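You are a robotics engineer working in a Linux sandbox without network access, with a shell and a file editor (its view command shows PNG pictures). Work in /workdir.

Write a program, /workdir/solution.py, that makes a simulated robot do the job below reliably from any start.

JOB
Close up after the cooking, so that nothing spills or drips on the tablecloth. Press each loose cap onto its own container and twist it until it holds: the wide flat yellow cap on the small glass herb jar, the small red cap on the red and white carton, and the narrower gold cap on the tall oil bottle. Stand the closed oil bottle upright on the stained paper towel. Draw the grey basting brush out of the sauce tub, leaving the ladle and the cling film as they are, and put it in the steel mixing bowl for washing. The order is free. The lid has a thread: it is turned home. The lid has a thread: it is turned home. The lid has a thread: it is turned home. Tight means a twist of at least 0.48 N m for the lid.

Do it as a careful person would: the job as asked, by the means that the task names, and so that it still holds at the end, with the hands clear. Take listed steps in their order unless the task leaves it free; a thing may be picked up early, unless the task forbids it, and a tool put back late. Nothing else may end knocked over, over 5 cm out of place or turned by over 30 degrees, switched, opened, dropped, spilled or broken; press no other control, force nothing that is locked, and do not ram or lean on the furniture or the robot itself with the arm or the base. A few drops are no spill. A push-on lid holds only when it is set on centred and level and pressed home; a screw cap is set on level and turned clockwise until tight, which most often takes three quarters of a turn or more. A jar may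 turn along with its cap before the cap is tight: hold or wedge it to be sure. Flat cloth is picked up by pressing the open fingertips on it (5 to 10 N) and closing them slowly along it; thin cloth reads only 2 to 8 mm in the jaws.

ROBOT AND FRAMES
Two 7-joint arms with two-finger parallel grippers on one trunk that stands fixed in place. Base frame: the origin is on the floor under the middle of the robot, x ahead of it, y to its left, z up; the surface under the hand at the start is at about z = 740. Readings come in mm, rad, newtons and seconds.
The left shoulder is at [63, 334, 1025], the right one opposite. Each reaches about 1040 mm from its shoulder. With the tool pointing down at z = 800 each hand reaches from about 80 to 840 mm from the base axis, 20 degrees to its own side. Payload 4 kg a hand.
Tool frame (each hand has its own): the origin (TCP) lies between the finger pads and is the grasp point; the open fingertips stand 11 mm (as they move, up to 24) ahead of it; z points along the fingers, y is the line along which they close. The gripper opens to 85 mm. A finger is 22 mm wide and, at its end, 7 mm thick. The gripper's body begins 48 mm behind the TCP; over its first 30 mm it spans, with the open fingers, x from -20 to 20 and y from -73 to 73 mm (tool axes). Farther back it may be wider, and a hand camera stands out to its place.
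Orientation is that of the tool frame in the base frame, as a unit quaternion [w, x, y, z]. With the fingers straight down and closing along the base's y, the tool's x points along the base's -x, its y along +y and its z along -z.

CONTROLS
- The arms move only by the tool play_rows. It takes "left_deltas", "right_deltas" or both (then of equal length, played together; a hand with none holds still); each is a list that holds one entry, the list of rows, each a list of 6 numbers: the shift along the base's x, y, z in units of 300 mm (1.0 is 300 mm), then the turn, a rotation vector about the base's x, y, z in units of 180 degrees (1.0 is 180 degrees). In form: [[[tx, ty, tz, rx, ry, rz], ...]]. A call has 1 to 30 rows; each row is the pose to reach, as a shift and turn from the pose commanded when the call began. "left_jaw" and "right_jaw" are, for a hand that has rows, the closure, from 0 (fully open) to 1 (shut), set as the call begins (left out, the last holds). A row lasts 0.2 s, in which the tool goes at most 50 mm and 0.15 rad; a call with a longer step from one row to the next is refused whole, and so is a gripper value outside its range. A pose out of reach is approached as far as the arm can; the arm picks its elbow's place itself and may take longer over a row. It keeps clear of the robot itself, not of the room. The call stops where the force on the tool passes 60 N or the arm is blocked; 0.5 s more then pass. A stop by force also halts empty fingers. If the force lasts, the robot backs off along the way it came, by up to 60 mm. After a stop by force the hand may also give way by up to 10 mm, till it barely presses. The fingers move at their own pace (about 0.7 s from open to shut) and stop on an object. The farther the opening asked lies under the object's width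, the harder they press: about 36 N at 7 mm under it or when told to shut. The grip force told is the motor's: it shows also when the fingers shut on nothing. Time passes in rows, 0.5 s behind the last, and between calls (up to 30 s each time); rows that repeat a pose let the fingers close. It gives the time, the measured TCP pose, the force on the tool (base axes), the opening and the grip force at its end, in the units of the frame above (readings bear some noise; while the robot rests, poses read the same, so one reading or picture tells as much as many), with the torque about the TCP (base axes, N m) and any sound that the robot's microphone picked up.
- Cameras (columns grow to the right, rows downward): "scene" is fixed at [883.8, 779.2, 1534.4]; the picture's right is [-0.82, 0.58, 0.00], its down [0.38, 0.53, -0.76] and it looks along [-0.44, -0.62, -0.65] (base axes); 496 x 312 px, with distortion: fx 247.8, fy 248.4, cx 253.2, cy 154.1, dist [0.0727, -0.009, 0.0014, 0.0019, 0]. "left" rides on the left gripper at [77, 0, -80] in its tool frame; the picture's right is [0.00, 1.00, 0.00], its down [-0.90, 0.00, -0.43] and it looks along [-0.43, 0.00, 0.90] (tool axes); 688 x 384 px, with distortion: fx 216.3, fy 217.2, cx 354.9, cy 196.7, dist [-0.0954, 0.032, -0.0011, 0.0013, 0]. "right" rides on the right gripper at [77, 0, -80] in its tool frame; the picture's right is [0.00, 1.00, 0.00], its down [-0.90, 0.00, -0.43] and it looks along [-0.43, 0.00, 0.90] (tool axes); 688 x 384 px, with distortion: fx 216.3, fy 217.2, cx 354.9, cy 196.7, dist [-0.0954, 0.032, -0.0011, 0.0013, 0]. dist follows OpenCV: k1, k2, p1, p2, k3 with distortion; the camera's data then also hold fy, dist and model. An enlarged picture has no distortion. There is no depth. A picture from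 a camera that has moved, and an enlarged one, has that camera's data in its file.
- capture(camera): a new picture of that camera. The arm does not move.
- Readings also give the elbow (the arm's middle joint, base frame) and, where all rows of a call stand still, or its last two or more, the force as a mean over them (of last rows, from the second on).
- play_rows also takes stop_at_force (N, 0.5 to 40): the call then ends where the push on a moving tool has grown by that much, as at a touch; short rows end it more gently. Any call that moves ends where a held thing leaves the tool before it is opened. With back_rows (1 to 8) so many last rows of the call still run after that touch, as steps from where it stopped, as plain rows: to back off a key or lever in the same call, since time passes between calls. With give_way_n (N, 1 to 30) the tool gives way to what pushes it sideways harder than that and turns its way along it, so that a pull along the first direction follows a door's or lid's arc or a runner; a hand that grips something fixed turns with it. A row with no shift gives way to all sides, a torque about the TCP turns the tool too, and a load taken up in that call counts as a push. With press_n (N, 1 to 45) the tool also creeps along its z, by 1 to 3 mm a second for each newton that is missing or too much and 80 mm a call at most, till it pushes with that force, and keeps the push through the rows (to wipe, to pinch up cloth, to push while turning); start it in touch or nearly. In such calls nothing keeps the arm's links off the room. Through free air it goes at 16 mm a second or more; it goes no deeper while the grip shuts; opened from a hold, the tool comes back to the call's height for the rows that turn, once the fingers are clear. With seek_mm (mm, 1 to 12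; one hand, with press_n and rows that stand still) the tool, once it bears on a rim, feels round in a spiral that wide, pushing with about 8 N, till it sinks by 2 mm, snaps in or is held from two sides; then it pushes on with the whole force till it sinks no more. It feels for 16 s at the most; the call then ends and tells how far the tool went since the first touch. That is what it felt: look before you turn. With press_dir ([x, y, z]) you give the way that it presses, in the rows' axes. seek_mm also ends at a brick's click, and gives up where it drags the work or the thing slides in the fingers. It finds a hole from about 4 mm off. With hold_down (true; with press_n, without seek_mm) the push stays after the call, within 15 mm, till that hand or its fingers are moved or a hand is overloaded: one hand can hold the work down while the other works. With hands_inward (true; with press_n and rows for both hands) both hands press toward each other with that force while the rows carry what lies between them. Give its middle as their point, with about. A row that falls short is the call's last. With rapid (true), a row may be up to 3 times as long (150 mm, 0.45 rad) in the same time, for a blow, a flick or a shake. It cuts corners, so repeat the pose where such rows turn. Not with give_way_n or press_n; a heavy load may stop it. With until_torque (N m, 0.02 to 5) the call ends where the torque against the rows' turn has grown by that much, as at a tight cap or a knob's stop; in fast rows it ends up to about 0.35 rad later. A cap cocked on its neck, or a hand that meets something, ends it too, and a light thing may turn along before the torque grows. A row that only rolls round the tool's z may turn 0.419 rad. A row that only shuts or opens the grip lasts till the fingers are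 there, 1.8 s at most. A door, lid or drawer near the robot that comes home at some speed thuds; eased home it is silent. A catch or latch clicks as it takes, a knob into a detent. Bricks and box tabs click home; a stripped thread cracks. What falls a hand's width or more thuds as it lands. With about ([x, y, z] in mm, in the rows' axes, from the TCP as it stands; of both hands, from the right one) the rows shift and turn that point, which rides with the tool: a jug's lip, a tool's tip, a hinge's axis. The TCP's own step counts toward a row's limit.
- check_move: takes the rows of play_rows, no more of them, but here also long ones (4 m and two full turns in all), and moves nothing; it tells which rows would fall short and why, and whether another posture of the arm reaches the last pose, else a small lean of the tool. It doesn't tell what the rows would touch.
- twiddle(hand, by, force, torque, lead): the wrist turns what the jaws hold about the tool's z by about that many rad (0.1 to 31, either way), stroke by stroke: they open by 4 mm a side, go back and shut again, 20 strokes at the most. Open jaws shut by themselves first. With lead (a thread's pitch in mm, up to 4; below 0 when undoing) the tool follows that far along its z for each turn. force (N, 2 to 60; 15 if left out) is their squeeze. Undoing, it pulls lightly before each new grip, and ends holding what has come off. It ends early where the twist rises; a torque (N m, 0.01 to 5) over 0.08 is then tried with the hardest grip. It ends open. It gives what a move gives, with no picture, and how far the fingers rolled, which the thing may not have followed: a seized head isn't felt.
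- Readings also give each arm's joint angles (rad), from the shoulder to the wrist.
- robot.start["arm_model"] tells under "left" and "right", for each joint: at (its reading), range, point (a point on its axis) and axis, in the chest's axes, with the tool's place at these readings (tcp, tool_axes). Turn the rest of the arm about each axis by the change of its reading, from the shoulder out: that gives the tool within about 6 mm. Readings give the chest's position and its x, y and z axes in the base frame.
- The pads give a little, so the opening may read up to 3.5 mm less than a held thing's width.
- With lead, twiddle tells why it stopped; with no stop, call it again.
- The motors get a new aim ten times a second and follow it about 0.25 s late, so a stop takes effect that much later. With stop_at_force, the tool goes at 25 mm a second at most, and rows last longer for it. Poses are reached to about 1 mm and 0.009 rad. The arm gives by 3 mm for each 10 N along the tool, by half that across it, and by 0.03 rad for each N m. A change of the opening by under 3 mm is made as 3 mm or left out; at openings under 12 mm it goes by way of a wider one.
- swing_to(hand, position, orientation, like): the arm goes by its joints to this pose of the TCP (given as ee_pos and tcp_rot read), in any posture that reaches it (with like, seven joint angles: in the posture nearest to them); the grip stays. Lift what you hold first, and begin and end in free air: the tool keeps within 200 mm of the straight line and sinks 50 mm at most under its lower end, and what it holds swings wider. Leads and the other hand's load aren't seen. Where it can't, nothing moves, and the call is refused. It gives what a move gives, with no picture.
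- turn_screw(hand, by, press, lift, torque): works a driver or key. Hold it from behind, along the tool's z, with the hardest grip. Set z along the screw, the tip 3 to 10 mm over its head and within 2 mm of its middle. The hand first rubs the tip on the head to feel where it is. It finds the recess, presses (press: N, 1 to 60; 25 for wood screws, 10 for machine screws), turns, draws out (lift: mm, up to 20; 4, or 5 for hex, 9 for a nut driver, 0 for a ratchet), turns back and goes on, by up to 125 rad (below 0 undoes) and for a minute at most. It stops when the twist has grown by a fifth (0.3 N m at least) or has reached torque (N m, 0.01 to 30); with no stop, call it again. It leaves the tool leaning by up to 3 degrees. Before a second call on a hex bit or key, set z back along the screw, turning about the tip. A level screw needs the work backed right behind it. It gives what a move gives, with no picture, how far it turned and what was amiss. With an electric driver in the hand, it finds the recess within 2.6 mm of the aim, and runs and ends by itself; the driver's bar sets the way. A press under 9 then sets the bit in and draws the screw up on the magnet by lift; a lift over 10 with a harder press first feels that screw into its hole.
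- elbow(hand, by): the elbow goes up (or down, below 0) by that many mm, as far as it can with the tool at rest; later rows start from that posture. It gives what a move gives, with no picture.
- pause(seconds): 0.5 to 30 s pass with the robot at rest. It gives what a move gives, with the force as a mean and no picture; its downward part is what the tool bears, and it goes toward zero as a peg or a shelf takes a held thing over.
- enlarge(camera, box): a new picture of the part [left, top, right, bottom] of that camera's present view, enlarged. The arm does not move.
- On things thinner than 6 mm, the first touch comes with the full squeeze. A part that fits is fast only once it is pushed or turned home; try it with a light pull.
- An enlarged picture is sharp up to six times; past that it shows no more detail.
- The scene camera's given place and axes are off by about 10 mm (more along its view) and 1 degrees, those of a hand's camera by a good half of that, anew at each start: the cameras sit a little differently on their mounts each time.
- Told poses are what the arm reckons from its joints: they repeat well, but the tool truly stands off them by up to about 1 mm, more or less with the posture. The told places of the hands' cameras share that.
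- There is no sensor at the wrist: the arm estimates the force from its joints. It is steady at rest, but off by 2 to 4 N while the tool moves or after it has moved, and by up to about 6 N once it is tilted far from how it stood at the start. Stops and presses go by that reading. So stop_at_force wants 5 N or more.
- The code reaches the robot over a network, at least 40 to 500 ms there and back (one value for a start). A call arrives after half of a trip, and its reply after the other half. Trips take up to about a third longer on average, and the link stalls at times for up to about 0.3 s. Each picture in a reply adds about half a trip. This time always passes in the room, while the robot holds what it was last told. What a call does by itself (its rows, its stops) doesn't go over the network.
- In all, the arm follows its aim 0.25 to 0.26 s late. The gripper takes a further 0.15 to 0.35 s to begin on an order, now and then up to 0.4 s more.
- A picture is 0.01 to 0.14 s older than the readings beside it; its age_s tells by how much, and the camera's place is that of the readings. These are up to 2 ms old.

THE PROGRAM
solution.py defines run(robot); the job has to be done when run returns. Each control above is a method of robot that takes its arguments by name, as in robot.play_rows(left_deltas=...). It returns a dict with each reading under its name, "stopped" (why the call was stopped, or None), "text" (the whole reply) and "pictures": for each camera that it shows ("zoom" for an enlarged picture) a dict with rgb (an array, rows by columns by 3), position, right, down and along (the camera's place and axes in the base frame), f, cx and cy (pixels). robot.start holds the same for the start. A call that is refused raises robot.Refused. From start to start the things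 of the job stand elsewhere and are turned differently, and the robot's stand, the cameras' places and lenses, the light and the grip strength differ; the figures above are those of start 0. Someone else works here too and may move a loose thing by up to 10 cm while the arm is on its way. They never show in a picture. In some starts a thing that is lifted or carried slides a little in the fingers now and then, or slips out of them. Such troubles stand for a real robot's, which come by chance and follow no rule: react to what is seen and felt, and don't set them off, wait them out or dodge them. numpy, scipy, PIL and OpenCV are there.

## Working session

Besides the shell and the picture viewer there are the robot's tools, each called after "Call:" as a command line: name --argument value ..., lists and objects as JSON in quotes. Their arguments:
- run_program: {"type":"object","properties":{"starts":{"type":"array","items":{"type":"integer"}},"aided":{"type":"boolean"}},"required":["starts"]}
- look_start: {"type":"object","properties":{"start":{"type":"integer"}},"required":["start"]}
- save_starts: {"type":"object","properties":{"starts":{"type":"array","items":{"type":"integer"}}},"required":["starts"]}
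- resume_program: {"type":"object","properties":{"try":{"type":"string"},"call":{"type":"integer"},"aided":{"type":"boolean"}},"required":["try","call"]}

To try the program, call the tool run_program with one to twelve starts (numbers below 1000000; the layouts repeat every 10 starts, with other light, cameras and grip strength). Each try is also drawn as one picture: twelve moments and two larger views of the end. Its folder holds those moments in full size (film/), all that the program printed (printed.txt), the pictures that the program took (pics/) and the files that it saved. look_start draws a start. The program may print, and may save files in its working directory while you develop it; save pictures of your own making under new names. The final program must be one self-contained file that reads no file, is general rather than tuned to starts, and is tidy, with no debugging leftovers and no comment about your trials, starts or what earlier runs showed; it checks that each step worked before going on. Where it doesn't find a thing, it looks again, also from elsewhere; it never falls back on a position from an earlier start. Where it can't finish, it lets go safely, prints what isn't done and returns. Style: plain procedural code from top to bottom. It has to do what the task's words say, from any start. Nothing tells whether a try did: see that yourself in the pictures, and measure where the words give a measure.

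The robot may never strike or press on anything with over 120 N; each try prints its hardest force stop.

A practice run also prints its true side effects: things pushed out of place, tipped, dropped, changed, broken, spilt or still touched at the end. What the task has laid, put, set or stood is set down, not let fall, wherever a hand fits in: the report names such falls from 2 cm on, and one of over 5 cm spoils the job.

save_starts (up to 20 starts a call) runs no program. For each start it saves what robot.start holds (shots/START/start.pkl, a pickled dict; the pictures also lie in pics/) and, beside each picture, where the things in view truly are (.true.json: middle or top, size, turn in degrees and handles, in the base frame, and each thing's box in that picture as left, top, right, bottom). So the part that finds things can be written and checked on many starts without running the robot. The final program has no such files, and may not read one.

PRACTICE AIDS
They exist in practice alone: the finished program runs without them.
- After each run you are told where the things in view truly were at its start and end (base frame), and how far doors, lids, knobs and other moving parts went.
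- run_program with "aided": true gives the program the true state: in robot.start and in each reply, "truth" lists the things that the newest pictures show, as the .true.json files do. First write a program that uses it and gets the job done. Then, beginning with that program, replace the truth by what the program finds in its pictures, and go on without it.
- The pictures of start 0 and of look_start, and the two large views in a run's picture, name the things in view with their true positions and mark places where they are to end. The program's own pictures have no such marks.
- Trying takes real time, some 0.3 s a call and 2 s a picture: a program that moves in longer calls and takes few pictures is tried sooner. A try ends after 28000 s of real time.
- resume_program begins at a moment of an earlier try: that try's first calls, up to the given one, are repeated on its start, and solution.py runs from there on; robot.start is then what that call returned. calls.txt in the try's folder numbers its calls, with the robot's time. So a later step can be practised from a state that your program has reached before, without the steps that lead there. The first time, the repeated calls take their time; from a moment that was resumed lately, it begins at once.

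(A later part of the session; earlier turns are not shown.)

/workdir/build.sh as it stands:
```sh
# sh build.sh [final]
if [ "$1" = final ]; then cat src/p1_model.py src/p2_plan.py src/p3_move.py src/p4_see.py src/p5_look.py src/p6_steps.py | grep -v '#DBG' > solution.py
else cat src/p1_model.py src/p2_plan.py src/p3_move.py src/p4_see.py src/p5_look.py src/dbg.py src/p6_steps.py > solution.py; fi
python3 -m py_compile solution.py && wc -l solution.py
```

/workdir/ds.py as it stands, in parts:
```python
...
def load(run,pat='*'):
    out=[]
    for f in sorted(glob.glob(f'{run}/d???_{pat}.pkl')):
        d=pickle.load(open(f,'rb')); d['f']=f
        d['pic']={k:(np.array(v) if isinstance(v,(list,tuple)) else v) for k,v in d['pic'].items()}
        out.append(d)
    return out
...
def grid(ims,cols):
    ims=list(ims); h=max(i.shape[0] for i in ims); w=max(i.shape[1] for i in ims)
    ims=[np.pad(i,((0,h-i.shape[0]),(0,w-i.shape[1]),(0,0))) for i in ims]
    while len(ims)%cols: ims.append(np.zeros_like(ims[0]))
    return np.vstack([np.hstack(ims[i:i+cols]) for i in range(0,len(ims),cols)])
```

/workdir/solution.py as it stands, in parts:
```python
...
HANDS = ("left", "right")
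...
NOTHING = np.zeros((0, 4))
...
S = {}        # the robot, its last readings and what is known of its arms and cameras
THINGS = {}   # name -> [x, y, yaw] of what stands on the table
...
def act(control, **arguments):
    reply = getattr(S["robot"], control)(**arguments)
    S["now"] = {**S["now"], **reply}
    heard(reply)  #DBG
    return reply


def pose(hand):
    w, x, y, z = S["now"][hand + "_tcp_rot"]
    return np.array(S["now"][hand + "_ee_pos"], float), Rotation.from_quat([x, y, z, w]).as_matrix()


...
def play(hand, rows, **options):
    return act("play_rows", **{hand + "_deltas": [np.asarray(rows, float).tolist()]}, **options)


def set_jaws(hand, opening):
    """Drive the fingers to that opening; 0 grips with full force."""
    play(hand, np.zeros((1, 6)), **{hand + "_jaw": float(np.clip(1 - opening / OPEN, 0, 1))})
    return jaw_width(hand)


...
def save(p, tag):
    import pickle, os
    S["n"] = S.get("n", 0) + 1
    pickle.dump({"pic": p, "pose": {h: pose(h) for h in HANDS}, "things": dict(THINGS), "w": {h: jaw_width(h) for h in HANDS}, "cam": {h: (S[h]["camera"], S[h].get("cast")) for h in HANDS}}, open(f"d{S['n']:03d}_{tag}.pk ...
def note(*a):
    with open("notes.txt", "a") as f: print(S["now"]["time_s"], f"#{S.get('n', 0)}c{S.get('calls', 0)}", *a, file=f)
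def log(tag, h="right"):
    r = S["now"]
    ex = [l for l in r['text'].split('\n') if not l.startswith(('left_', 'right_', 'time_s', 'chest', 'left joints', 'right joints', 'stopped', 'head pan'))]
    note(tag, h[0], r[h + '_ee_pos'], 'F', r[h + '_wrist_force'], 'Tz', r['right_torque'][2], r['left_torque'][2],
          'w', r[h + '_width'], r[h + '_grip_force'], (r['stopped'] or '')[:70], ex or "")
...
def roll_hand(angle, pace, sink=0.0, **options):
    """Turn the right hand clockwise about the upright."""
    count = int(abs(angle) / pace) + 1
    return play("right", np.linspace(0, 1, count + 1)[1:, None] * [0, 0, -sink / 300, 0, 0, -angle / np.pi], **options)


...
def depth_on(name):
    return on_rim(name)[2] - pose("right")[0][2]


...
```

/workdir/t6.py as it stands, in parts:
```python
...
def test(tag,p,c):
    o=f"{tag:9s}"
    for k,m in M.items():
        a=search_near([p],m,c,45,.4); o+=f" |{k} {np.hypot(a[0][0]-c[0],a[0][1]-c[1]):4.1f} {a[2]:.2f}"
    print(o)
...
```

View /tmp/a.png

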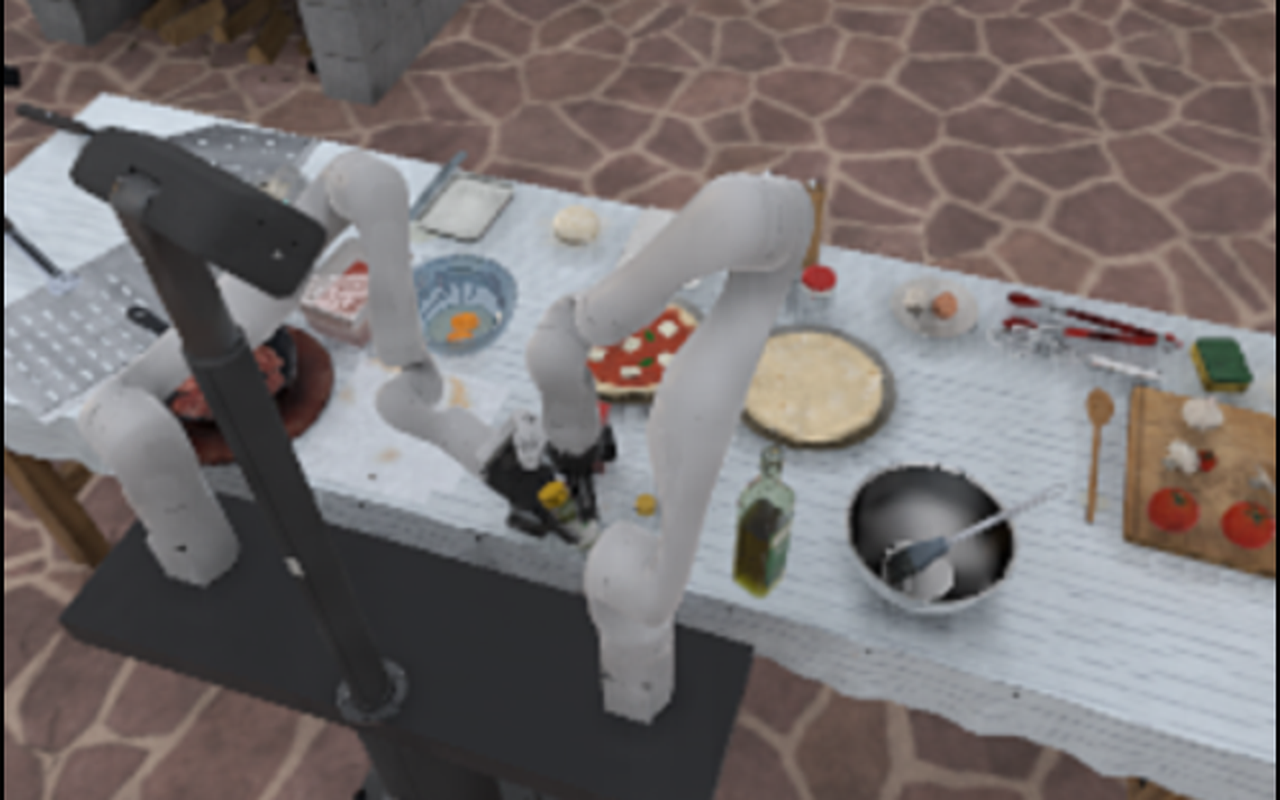

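```bash
cd /workdir && cat > mk.sh <<'E'
# sh mk.sh test.py : debug build with run() replaced by the test's
sh build.sh >/dev/null; cat "$1" >> solution.py; python3 -m py_compile solution.py
E
cat > x1.py <<'E'
def snap(tag):
    p = act("capture", camera="left")["pictures"]["left"]; save(p, "side")
    log(tag); log(tag, "left"); note("   torques", S["now"]["right_torque"], S["now"]["left_torque"], "rot", np.round(pose("right")[1][:,2],3))
def run(robot):
    S.update(robot=robot, now=robot.start, edge=214.0, middle=-55.0, wary=False, calibrated=True, capped={}, turned={}, homes={}, done=set())
    import pickle
    for h in HANDS: S[h]={"camera":np.zeros(6),"load":NOTHING,"grip":None}
    THINGS["jar"]=[248.5,-180.7,0]
    snap("held")
    play("right", np.zeros((4, 6)), press_n=10); snap("press")
    roll_hand(1.35, 0.1, until_torque=0.35); snap("twist")
    set_jaws("right", 49); snap("open")
    roll_hand(-1.65, 0.3); snap("back")
    roll_hand(0, 1, sink=12 - depth_on("jar")); snap("sink")
    set_jaws("right", 0); snap("shut")
    roll_hand(0.5, 0.1, until_torque=0.35); snap("twist")
    roll_hand(0.5, 0.1, until_torque=0.35); snap("twist")
    roll_hand(0.6, 0.1, until_torque=0.35); snap("twist")
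E
sh mk.sh x1.py
```

```text
(no output)
```

Call:
resume_program --try "017_start43" --call 176

```text
start 43: the program ran to its end; ended at 337 s after 19 calls; force stops 0; side effects: herb jar is still touched; herb jar/cap is still touched; picture: runs/018_start43/film.png
truly, at the start (base frame, mm): spice jar middle [248.0, -180.0, 790.0], turned -1.0 degrees; passata carton middle [390.0, -132.0, 806.0], turned -89.0 degrees; olive oil bottle middle [268.0, -439.0, 884.0], turned -24.0 degrees; stained paper towel middle [358.0, 188.0, 741.0], its own corners [[233.0, 73.0, 740.0], [483.0, 75.0, 741.0], [482.0, 303.0, 740.0], [230.0, 301.0, 740.0]], 100% lying open; basting brush middle [639.0, 393.0, 837.0], turned -11.0 degrees; steel mixing bowl middle [348.0, -651.0, 795.0], turned -174.0 degrees; lid middle [330.0, -30.0, 749.0], turned 0.0 degrees; lid middle [330.0, -130.0, 745.0], turned 0.0 degrees; clean paper towel middle [378.0, 155.0, 740.0], its own corners [[264.0, 40.0, 740.0], [492.0, 40.0, 740.0], [492.0, 270.0, 740.0], [264.0, 270.0, 740.0]], 100% lying open; lid middle [330.0, -250.0, 750.0], turned 0.0 degrees; piece of mozzarella middle [594.0, -75.0, 754.0], turned 167.0 degrees; piece of mozzarella middle [573.0, -141.0, 754.0], turned 114.0 degrees
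truly, at the end (base frame, mm): spice jar middle [249.0, -181.0, 790.0], turned 0.0 degrees; passata carton middle [390.0, -132.0, 806.0], turned -89.0 degrees; olive oil bottle middle [268.0, -439.0, 884.0], turned -24.0 degrees; stained paper towel middle [359.0, 187.0, 741.0], its own corners [[236.0, 71.0, 740.0], [485.0, 76.0, 741.0], [483.0, 304.0, 740.0], [231.0, 299.0, 740.0]], 100% lying open; basting brush middle [381.0, -708.0, 828.0], turned -61.0 degrees; steel mixing bowl middle [348.0, -651.0, 795.0], turned -174.0 degrees; lid middle [249.0, -181.0, 837.0], turned -54.0 degrees; lid middle [330.0, -130.0, 745.0], turned 0.0 degrees; lid middle [330.0, -250.0, 750.0], turned 0.0 degrees; clean paper towel middle [378.0, 155.0, 740.0], its own corners [[264.0, 40.0, 740.0], [492.0, 40.0, 740.0], [492.0, 270.0, 740.0], [264.0, 270.0, 740.0]], 100% lying open; margherita pizza middle [640.0, -125.0, 750.0], turned 40.0 degrees; pizza pan middle [640.0, -125.0, 747.0], turned 0.0 degrees
```

```bash
cd /workdir; cut -c1-210 runs/018_start43/notes.txt; python3 - <<'E'
import pickle,glob,cv2,numpy as np,ds
ims=[]
for f in sorted(glob.glob('runs/018_start43/d*_side.pkl')):
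    im=np.asarray(pickle.load(open(f,'rb'))['pic']['rgb'])[...,::-1].astype(np.uint8)
    c=cv2.resize(im[40:290,265:445],None,fx=1.7,fy=1.7,interpolation=cv2.INTER_CUBIC); cv2.putText(c,f[-13:-9],(4,14),0,.45,(0,255,255),1); ims.append(c)
cv2.imwrite('/tmp/a.png',ds.grid(ims,5))
E
```

```text
321.4 #1c1 held r [248.4, -180.9, 866.2] F [-0.8, -0.7, 1.0] Tz -0.18 0.29 w 39.2 36.7  ['taken']
321.4 #1c1 held l [251.0, -173.9, 788.1] F [-3.2, 1.8, 4.4] Tz -0.18 0.29 w 41.7 36.8  ['taken']
321.4 #1c1    torques [0.11, -0.08, -0.18] [0.21, -0.23, 0.29] rot [ 0.003  0.    -1.   ]
322.9 #2c3 press r [248.6, -180.4, 856.6] F [1.1, -0.1, 0.1] Tz -0.09 0.28 w 39.2 36.6  ['taken']
322.9 #2c3 press l [250.9, -174.0, 788.0] F [-3.1, 1.7, 4.8] Tz -0.09 0.28 w 41.2 36.3  ['taken']
322.9 #2c3    torques [-0.06, 0.13, -0.09] [0.3, -0.2, 0.28] rot [ 0.003  0.    -1.   ]
326.3 #3c5 twist r [249.0, -180.5, 856.6] F [-0.1, -1.3, 0.8] Tz -0.06 0.3 w 39.2 37.0  ['taken']
326.3 #3c5 twist l [250.9, -174.0, 788.0] F [-3.1, 1.8, 4.8] Tz -0.06 0.3 w 41.2 36.5  ['taken']
326.3 #3c5    torques [0.07, 0.02, -0.06] [0.3, -0.18, 0.3] rot [-0.002  0.001 -1.   ]
327.5 #4c7 open r [249.0, -180.4, 856.6] F [-0.2, -1.3, 0.7] Tz -0.06 0.28 w 48.7 0.1  ['taken']
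327.5 #4c7 open l [250.9, -174.1, 788.0] F [-3.0, 1.5, 4.9] Tz -0.06 0.28 w 41.2 36.8  ['taken']
327.5 #4c7    torques [0.09, 0.01, -0.06] [0.32, -0.18, 0.28] rot [-0.002  0.001 -1.   ]
329.4 #5c9 back r [248.7, -181.1, 856.6] F [-0.1, -0.8, 0.4] Tz -0.01 0.27 w 48.7 0.1  ['taken']
329.4 #5c9 back l [250.9, -174.1, 788.0] F [-3.0, 1.7, 5.3] Tz -0.01 0.27 w 41.2 36.5  ['taken']
329.4 #5c9    torques [0.07, -0.08, -0.01] [0.33, -0.18, 0.27] rot [ 0.003 -0.006 -1.   ]
330.2 #6c11 sink r [248.7, -180.9, 854.3] F [0.7, 0.4, 0.1] Tz -0.02 0.29 w 48.7 0.0  ['taken']
330.2 #6c11 sink l [250.9, -174.1, 788.0] F [-2.9, 1.4, 4.8] Tz -0.02 0.29 w 41.2 36.9  ['taken']
330.2 #6c11    torques [-0.05, 0.02, -0.02] [0.3, -0.18, 0.29] rot [ 0.003 -0.006 -1.   ]
331.4 #7c13 shut r [248.9, -180.7, 854.4] F [0.8, 0.6, 0.7] Tz -0.01 0.28 w 38.9 36.8  ['taken']
331.4 #7c13 shut l [250.9, -174.1, 788.0] F [-3.0, 1.5, 4.8] Tz -0.01 0.28 w 41.2 36.2  ['taken']
331.4 #7c13    torques [-0.12, 0.04, -0.01] [0.28, -0.17, 0.28] rot [ 0.003 -0.006 -1.   ]
333.3 #8c15 twist r [249.0, -180.6, 854.1] F [0.4, -1.7, 1.4] Tz -0.18 0.25 w 38.9 36.4  ['taken']
333.3 #8c15 twist l [250.9, -174.1, 788.0] F [-2.7, 1.4, 5.1] Tz -0.18 0.25 w 41.2 36.4  ['taken']
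333.3 #8c15    torques [0.17, 0.08, -0.18] [0.32, -0.17, 0.25] rot [ 0.002 -0.007 -1.   ]
335.1 #9c17 twist r [249.2, -180.8, 853.8] F [0.3, -0.9, 0.6] Tz -0.05 0.27 w 38.9 36.5  ['taken']
335.1 #9c17 twist l [250.9, -174.2, 788.0] F [-2.8, 1.4, 4.7] Tz -0.05 0.27 w 41.2 36.0  ['taken']
335.1 #9c17    torques [0.0, 0.05, -0.05] [0.32, -0.17, 0.27] rot [-0.003 -0.007 -1.   ]
337.2 #10c19 twist r [249.1, -180.8, 853.4] F [0.5, -0.7, 1.9] Tz -0.26 0.21 w 38.9 36.4  ['taken']
337.2 #10c19 twist l [250.8, -174.6, 788.1] F [-2.8, 0.9, 5.7] Tz -0.26 0.21 w 41.2 36.6  ['taken']
337.2 #10c19    torques [-0.13, -0.11, -0.26] [0.36, -0.25, 0.21] rot [-0.003 -0.005 -1.   ]
```

View /tmp/a.png

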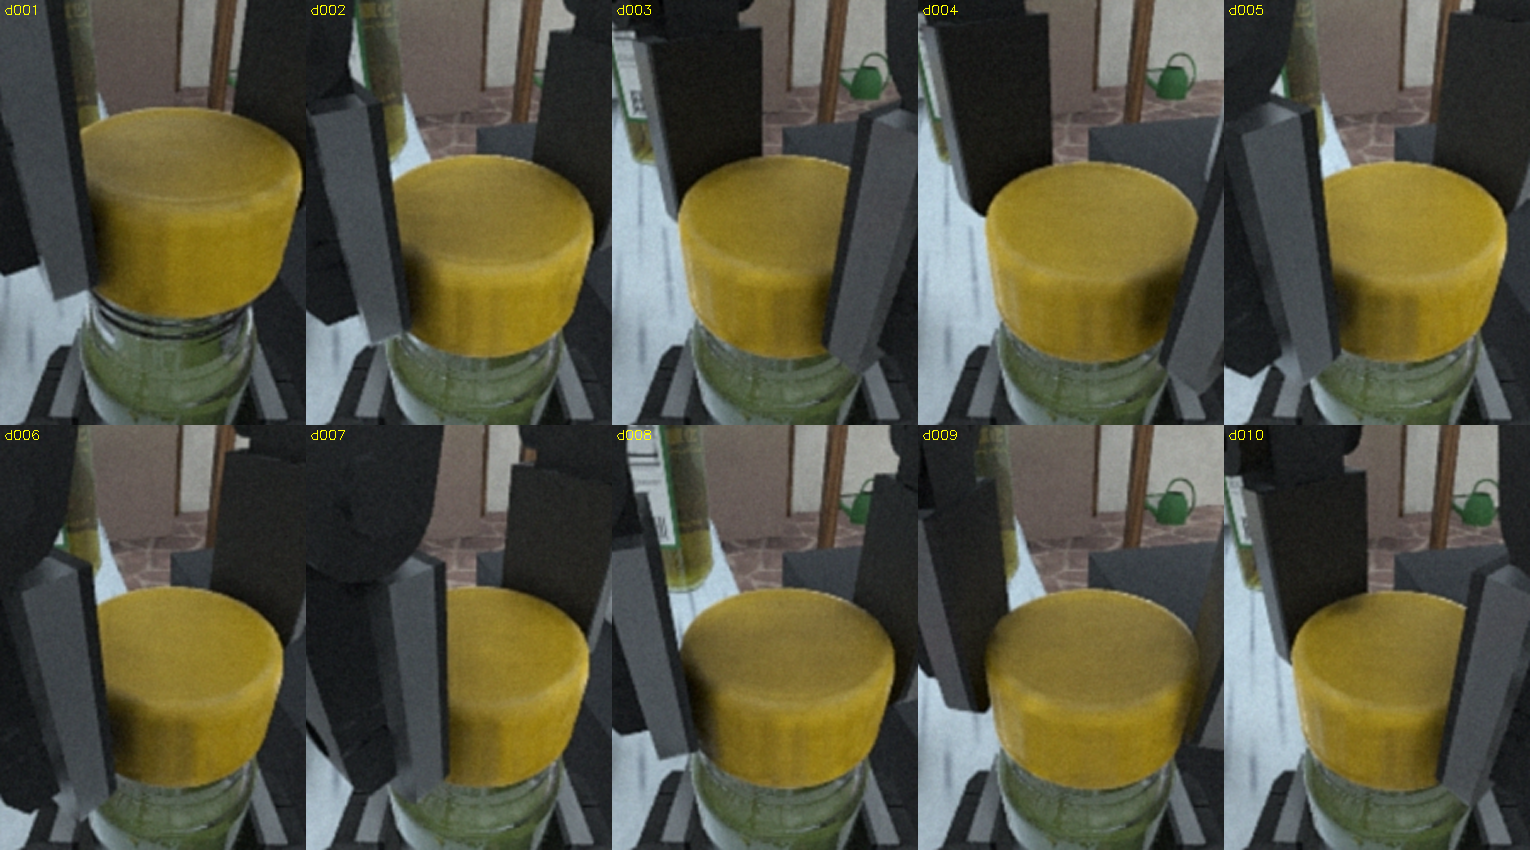

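```bash
cd /workdir && python3 - <<'E'
s=open('x1.py').read()
a=s.index('    snap("held")')
s=s[:a]+'''    snap("sunk")
    set_jaws("right", 0); snap("shut")
    for i in range(4):
        roll_hand(0.4, 0.1, until_torque=0.35); snap("twist")
'''
open('x1.py','w').write(s)
E
sh mk.sh x1.py
```

```text
(no output)
```

Call:
resume_program --try "017_start43" --call 181

```text
start 43: the program ran to its end; ended at 343 s after 11 calls; force stops 0; side effects: herb jar is still touched; picture: runs/019_start43/film.png
truly, at the start (base frame, mm): spice jar middle [248.0, -180.0, 790.0], turned -1.0 degrees; passata carton middle [390.0, -132.0, 806.0], turned -89.0 degrees; olive oil bottle middle [268.0, -439.0, 884.0], turned -24.0 degrees; stained paper towel middle [358.0, 188.0, 741.0], its own corners [[233.0, 73.0, 740.0], [483.0, 75.0, 741.0], [482.0, 303.0, 740.0], [230.0, 301.0, 740.0]], 100% lying open; basting brush middle [639.0, 393.0, 837.0], turned -11.0 degrees; steel mixing bowl middle [348.0, -651.0, 795.0], turned -174.0 degrees; lid middle [330.0, -30.0, 749.0], turned 0.0 degrees; lid middle [330.0, -130.0, 745.0], turned 0.0 degrees; clean paper towel middle [378.0, 155.0, 740.0], its own corners [[264.0, 40.0, 740.0], [492.0, 40.0, 740.0], [492.0, 270.0, 740.0], [264.0, 270.0, 740.0]], 100% lying open; lid middle [330.0, -250.0, 750.0], turned 0.0 degrees; piece of mozzarella middle [594.0, -75.0, 754.0], turned 167.0 degrees; piece of mozzarella middle [573.0, -141.0, 754.0], turned 114.0 degrees
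truly, at the end (base frame, mm): spice jar middle [252.0, -170.0, 791.0], turned -1.0 degrees; passata carton middle [390.0, -132.0, 806.0], turned -89.0 degrees; olive oil bottle middle [268.0, -439.0, 884.0], turned -24.0 degrees; stained paper towel middle [359.0, 187.0, 741.0], its own corners [[236.0, 71.0, 740.0], [485.0, 76.0, 741.0], [483.0, 304.0, 740.0], [231.0, 299.0, 740.0]], 100% lying open; basting brush middle [381.0, -708.0, 828.0], turned -61.0 degrees; steel mixing bowl middle [348.0, -651.0, 795.0], turned -174.0 degrees; lid middle [251.0, -146.0, 838.0], turned 43.0 degrees; lid middle [330.0, -130.0, 745.0], turned 0.0 degrees; lid middle [330.0, -250.0, 750.0], turned 0.0 degrees; clean paper towel middle [378.0, 155.0, 740.0], its own corners [[264.0, 40.0, 740.0], [492.0, 40.0, 740.0], [492.0, 270.0, 740.0], [264.0, 270.0, 740.0]], 100% lying open; margherita pizza middle [640.0, -125.0, 750.0], turned 40.0 degrees; pizza pan middle [640.0, -125.0, 747.0], turned 0.0 degrees
```

```bash
cd /workdir; cut -c1-150 runs/019_start43/notes.txt; cat > sides.py <<'E'
import pickle,glob,cv2,numpy as np,ds,sys
ims=[]
for f in sorted(glob.glob(sys.argv[1]+'/d*_side.pkl')):
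    im=np.asarray(pickle.load(open(f,'rb'))['pic']['rgb'])[...,::-1].astype(np.uint8)
    c=cv2.resize(im[40:290,265:445],None,fx=1.4,fy=1.4,interpolation=cv2.INTER_CUBIC); cv2.putText(c,f[-13:-9],(4,14),0,.45,(0,255,255),1); ims.append(c)
cv2.imwrite('/tmp/a.png',ds.grid(ims,6))
E
python3 sides.py runs/019_start43
```

```text
329.8 #1c1 sunk r [248.3, -180.7, 853.3] F [0.8, -0.7, 1.4] Tz 0.01 0.29 w 48.7 0.0  ['taken']
329.8 #1c1 sunk l [251.8, -173.7, 787.8] F [-0.5, 0.1, 4.1] Tz 0.01 0.29 w 41.7 37.1  ['taken']
329.8 #1c1    torques [0.06, 0.11, 0.01] [0.27, -0.35, 0.29] rot [ 0.003 -0.002 -1.   ]
335.5 #2c3 shut r [248.4, -181.3, 853.0] F [0.9, -2.9, -4.3] Tz 0.42 -0.66 w 40.9 37.9  ['taken']
335.5 #2c3 shut l [250.6, -173.6, 787.5] F [-2.3, 3.2, 1.5] Tz 0.42 -0.66 w 41.2 36.1  ['taken']
335.5 #2c3    torques [-0.29, 0.0, 0.42] [-0.21, -0.13, -0.66] rot [-0.006 -0.006 -1.   ]
337.6 #3c5 twist r [251.8, -183.4, 855.3] F [8.8, -10.1, 4.7] Tz -0.29 0.18 w 0.0 20.5  ['taken']
337.6 #3c5 twist l [243.8, -171.3, 787.5] F [-11.9, 9.3, 2.2] Tz -0.29 0.18 w 41.2 36.0  ['taken']
337.6 #3c5    torques [0.06, 0.01, -0.29] [-0.29, -0.34, 0.18] rot [ 0.005 -0.012 -1.   ]
339.2 #4c7 twist r [250.2, -181.2, 854.3] F [2.0, -3.4, 1.8] Tz -0.01 0.01 w 0.0 20.7  ['taken']
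339.2 #4c7 twist l [250.7, -172.2, 787.7] F [-4.1, 5.4, 1.4] Tz -0.01 0.01 w 41.2 37.1  ['taken']
339.2 #4c7    torques [-0.35, -0.03, -0.01] [-0.02, -0.19, 0.01] rot [ 0.002 -0.009 -1.   ]
340.8 #5c9 twist r [248.3, -181.0, 853.9] F [1.2, -0.6, 1.8] Tz -0.09 0.18 w 0.0 20.1  ['taken']
340.8 #5c9 twist l [251.3, -173.8, 787.5] F [-1.9, 0.8, 1.4] Tz -0.09 0.18 w 41.2 36.1  ['taken']
340.8 #5c9    torques [0.01, 0.15, -0.09] [0.14, -0.22, 0.18] rot [-0.004  0.003 -1.   ]
342.5 #6c11 twist r [249.2, -180.9, 854.5] F [0.5, -0.1, 0.6] Tz -0.03 0.2 w 0.0 20.9  ['taken']
342.5 #6c11 twist l [251.0, -173.5, 787.5] F [-2.5, 0.5, 1.0] Tz -0.03 0.2 w 41.2 36.3  ['taken']
342.5 #6c11    torques [0.0, 0.04, -0.03] [0.09, -0.23, 0.2] rot [-0.001 -0.002 -1.   ]
```

View /tmp/a.png

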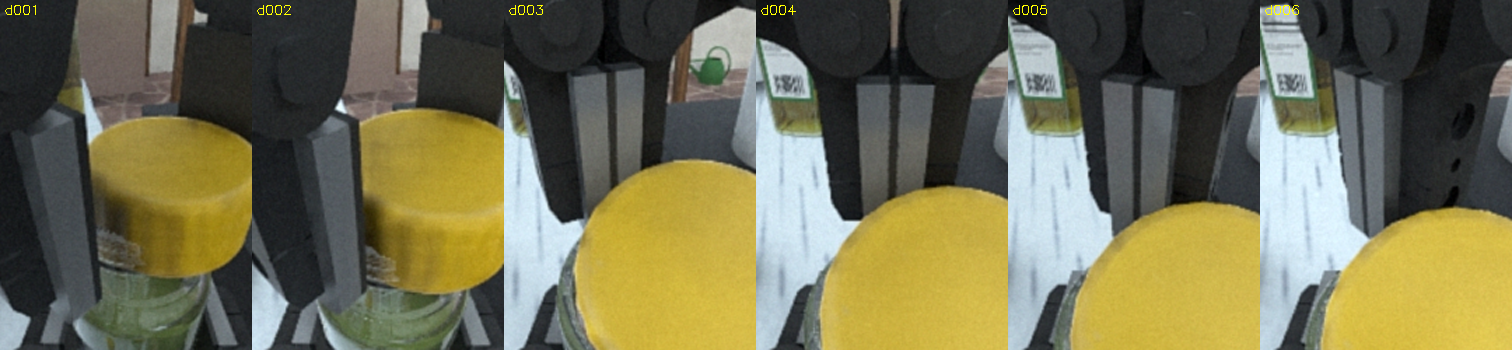

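```bash
cd /workdir && python3 - <<'E'
s=open('x1.py').read()
a=s.index('    snap("sunk")')
s=s[:a]+'''    snap("twisted")
    set_jaws("right", 49); snap("open")
    roll_hand(-1.65, 0.3); snap("back")
    roll_hand(0, 1, sink=12 - depth_on("jar")); snap("sink")
'''
open('x1.py','w').write(s)
E
sh mk.sh x1.py
```

```text
(no output)
```

Call:
resume_program --try "017_start43" --call 178

```text
start 43: the program ran to its end; ended at 330 s after 7 calls; force stops 0; side effects: herb jar is still touched; picture: runs/020_start43/film.png
truly, at the start (base frame, mm): spice jar middle [248.0, -180.0, 790.0], turned -1.0 degrees; passata carton middle [390.0, -132.0, 806.0], turned -89.0 degrees; olive oil bottle middle [268.0, -439.0, 884.0], turned -24.0 degrees; stained paper towel middle [358.0, 188.0, 741.0], its own corners [[233.0, 73.0, 740.0], [483.0, 75.0, 741.0], [482.0, 303.0, 740.0], [230.0, 301.0, 740.0]], 100% lying open; basting brush middle [639.0, 393.0, 837.0], turned -11.0 degrees; steel mixing bowl middle [348.0, -651.0, 795.0], turned -174.0 degrees; lid middle [330.0, -30.0, 749.0], turned 0.0 degrees; lid middle [330.0, -130.0, 745.0], turned 0.0 degrees; clean paper towel middle [378.0, 155.0, 740.0], its own corners [[264.0, 40.0, 740.0], [492.0, 40.0, 740.0], [492.0, 270.0, 740.0], [264.0, 270.0, 740.0]], 100% lying open; lid middle [330.0, -250.0, 750.0], turned 0.0 degrees; piece of mozzarella middle [594.0, -75.0, 754.0], turned 167.0 degrees; piece of mozzarella middle [573.0, -141.0, 754.0], turned 114.0 degrees
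truly, at the end (base frame, mm): spice jar middle [249.0, -181.0, 790.0], turned 0.0 degrees; passata carton middle [390.0, -132.0, 806.0], turned -89.0 degrees; olive oil bottle middle [268.0, -439.0, 884.0], turned -24.0 degrees; stained paper towel middle [359.0, 187.0, 741.0], its own corners [[236.0, 71.0, 740.0], [485.0, 76.0, 741.0], [483.0, 304.0, 740.0], [231.0, 299.0, 740.0]], 100% lying open; basting brush middle [381.0, -708.0, 828.0], turned -61.0 degrees; steel mixing bowl middle [348.0, -651.0, 795.0], turned -174.0 degrees; lid middle [249.0, -181.0, 838.0], turned 34.0 degrees; lid middle [330.0, -130.0, 745.0], turned 0.0 degrees; lid middle [330.0, -250.0, 750.0], turned 0.0 degrees; piece of mozzarella middle [573.0, -141.0, 754.0], turned 114.0 degrees; clean paper towel middle [378.0, 155.0, 740.0], its own corners [[264.0, 40.0, 740.0], [492.0, 40.0, 740.0], [492.0, 270.0, 740.0], [264.0, 270.0, 740.0]], 100% lying open; piece of mozzarella middle [594.0, -75.0, 754.0], turned 167.0 degrees; piece of mozzarella middle [634.0, -123.0, 754.0], turned 160.0 degrees; margherita pizza middle [640.0, -125.0, 750.0], turned 40.0 degrees; pizza pan middle [640.0, -125.0, 747.0], turned 0.0 degrees; piece of mozzarella middle [659.0, -59.0, 754.0], turned 3.0 degrees
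```

```bash
cd /workdir; cut -c1-150 runs/020_start43/notes.txt; sed -i 's/fx=1.4,fy=1.4/fx=1.8,fy=1.8/; s/ims,6/ims,4/' sides.py; python3 sides.py runs/020_start43
```

```text
326.1 #1c1 twisted r [248.5, -180.7, 858.6] F [-0.6, -0.9, 1.0] Tz -0.1 0.27 w 39.2 36.6  ['taken']
326.1 #1c1 twisted l [251.0, -174.0, 788.0] F [-2.7, 0.4, 4.0] Tz -0.1 0.27 w 41.7 36.8  ['taken']
326.1 #1c1    torques [0.0, -0.07, -0.1] [0.19, -0.23, 0.27] rot [-0.005  0.003 -1.   ]
327.4 #2c3 open r [248.5, -180.7, 858.6] F [-0.8, -0.6, 1.2] Tz -0.1 0.29 w 48.7 0.1  ['taken']
327.4 #2c3 open l [251.0, -174.0, 788.0] F [-2.9, 0.5, 4.3] Tz -0.1 0.29 w 41.7 37.0  ['taken']
327.4 #2c3    torques [0.0, -0.07, -0.1] [0.22, -0.24, 0.29] rot [-0.005  0.003 -1.   ]
329.2 #3c5 back r [248.6, -180.4, 858.5] F [0.1, -2.3, 1.1] Tz 0.02 0.28 w 48.7 0.2  ['taken']
329.2 #3c5 back l [251.0, -174.0, 788.0] F [-2.9, 0.8, 4.9] Tz 0.02 0.28 w 41.7 36.0  ['taken']
329.2 #3c5    torques [0.27, 0.03, 0.02] [0.22, -0.22, 0.28] rot [ 0.004 -0.002 -1.   ]
330.1 #4c7 sink r [248.4, -180.4, 854.6] F [-0.1, -0.8, 0.2] Tz -0.02 0.3 w 48.7 0.1  ['taken']
330.1 #4c7 sink l [251.0, -174.0, 788.0] F [-2.9, 0.6, 4.3] Tz -0.02 0.3 w 41.7 36.7  ['taken']
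330.1 #4c7    torques [0.09, 0.05, -0.02] [0.2, -0.21, 0.3] rot [ 0.004 -0.005 -1.   ]
```

View /tmp/a.png

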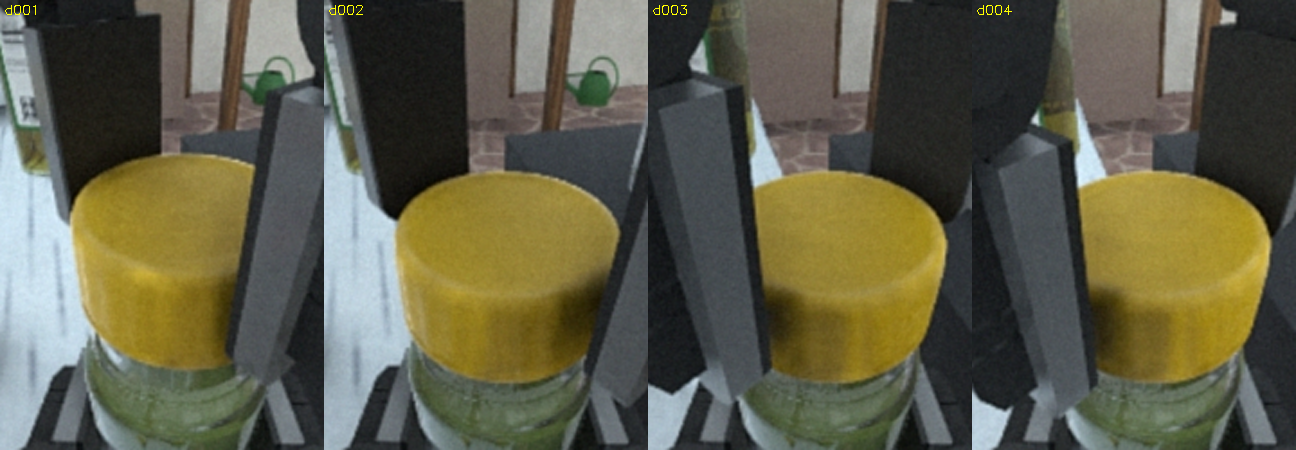

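```bash
cd /workdir && python3 - <<'E'
s=open('x1.py').read()
a=s.index('    snap("twisted")')
s=s[:a]+'''    snap("opened")
    for i in range(3):
        roll_hand(-0.55, 0.3); snap("back")
'''
open('x1.py','w').write(s)
E
sh mk.sh x1.py
```

```text
(no output)
```

Call:
resume_program --try "017_start43" --call 179

```text
start 43: the program ran to its end; ended at 331 s after 7 calls; force stops 0; side effects: herb jar is still touched; picture: runs/021_start43/film.png
truly, at the start (base frame, mm): spice jar middle [248.0, -180.0, 790.0], turned -1.0 degrees; passata carton middle [390.0, -132.0, 806.0], turned -89.0 degrees; olive oil bottle middle [268.0, -439.0, 884.0], turned -24.0 degrees; stained paper towel middle [358.0, 188.0, 741.0], its own corners [[233.0, 73.0, 740.0], [483.0, 75.0, 741.0], [482.0, 303.0, 740.0], [230.0, 301.0, 740.0]], 100% lying open; basting brush middle [639.0, 393.0, 837.0], turned -11.0 degrees; steel mixing bowl middle [348.0, -651.0, 795.0], turned -174.0 degrees; lid middle [330.0, -30.0, 749.0], turned 0.0 degrees; lid middle [330.0, -130.0, 745.0], turned 0.0 degrees; clean paper towel middle [378.0, 155.0, 740.0], its own corners [[264.0, 40.0, 740.0], [492.0, 40.0, 740.0], [492.0, 270.0, 740.0], [264.0, 270.0, 740.0]], 100% lying open; lid middle [330.0, -250.0, 750.0], turned 0.0 degrees; piece of mozzarella middle [594.0, -75.0, 754.0], turned 167.0 degrees; piece of mozzarella middle [573.0, -141.0, 754.0], turned 114.0 degrees
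truly, at the end (base frame, mm): spice jar middle [250.0, -181.0, 790.0], turned 1.0 degrees; passata carton middle [390.0, -132.0, 806.0], turned -89.0 degrees; olive oil bottle middle [268.0, -439.0, 884.0], turned -24.0 degrees; stained paper towel middle [359.0, 187.0, 741.0], its own corners [[236.0, 71.0, 740.0], [485.0, 76.0, 741.0], [483.0, 304.0, 740.0], [231.0, 299.0, 740.0]], 100% lying open; basting brush middle [381.0, -708.0, 828.0], turned -61.0 degrees; steel mixing bowl middle [348.0, -651.0, 795.0], turned -174.0 degrees; lid middle [243.0, -181.0, 841.0], turned 47.0 degrees; lid middle [330.0, -130.0, 745.0], turned 0.0 degrees; lid middle [330.0, -250.0, 750.0], turned 0.0 degrees; piece of mozzarella middle [573.0, -141.0, 754.0], turned 114.0 degrees; clean paper towel middle [378.0, 155.0, 740.0], its own corners [[264.0, 40.0, 740.0], [492.0, 40.0, 740.0], [492.0, 270.0, 740.0], [264.0, 270.0, 740.0]], 100% lying open; piece of mozzarella middle [594.0, -75.0, 754.0], turned 167.0 degrees; piece of mozzarella middle [634.0, -123.0, 754.0], turned 160.0 degrees; margherita pizza middle [640.0, -125.0, 750.0], turned 40.0 degrees; pizza pan middle [640.0, -125.0, 747.0], turned 0.0 degrees; piece of mozzarella middle [659.0, -59.0, 754.0], turned 3.0 degrees
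```

```bash
cd /workdir && cut -c1-150 runs/021_start43/notes.txt | grep -v torques; python3 sides.py runs/021_start43
```

```text
327.3 #1c1 opened r [248.4, -180.9, 858.6] F [0.0, -0.4, 2.0] Tz -0.12 0.28 w 48.7 0.1  ['taken']
327.3 #1c1 opened l [251.7, -174.3, 788.0] F [-2.0, -0.3, 3.7] Tz -0.12 0.28 w 41.2 36.7  ['taken']
328.3 #2c3 back r [248.8, -180.9, 858.8] F [0.2, -2.0, 1.3] Tz -0.05 0.13 w 49.3 0.5  ['taken']
328.3 #2c3 back l [251.9, -174.2, 787.9] F [-0.8, 1.8, 4.6] Tz -0.05 0.13 w 41.2 37.2  ['taken']
329.4 #3c5 back r [248.5, -181.3, 858.6] F [-0.8, 0.0, 0.5] Tz -0.03 0.28 w 49.3 1.1  ['taken']
329.4 #3c5 back l [252.1, -173.9, 787.7] F [-1.4, 1.2, 4.8] Tz -0.03 0.28 w 41.7 36.9  ['taken']
330.4 #4c7 back r [248.9, -180.9, 859.0] F [-0.6, 0.5, 0.2] Tz -0.13 0.13 w 49.3 0.4  ['taken']
330.4 #4c7 back l [251.6, -173.8, 787.7] F [-1.0, 1.5, 2.4] Tz -0.13 0.13 w 41.7 36.4  ['taken']
```

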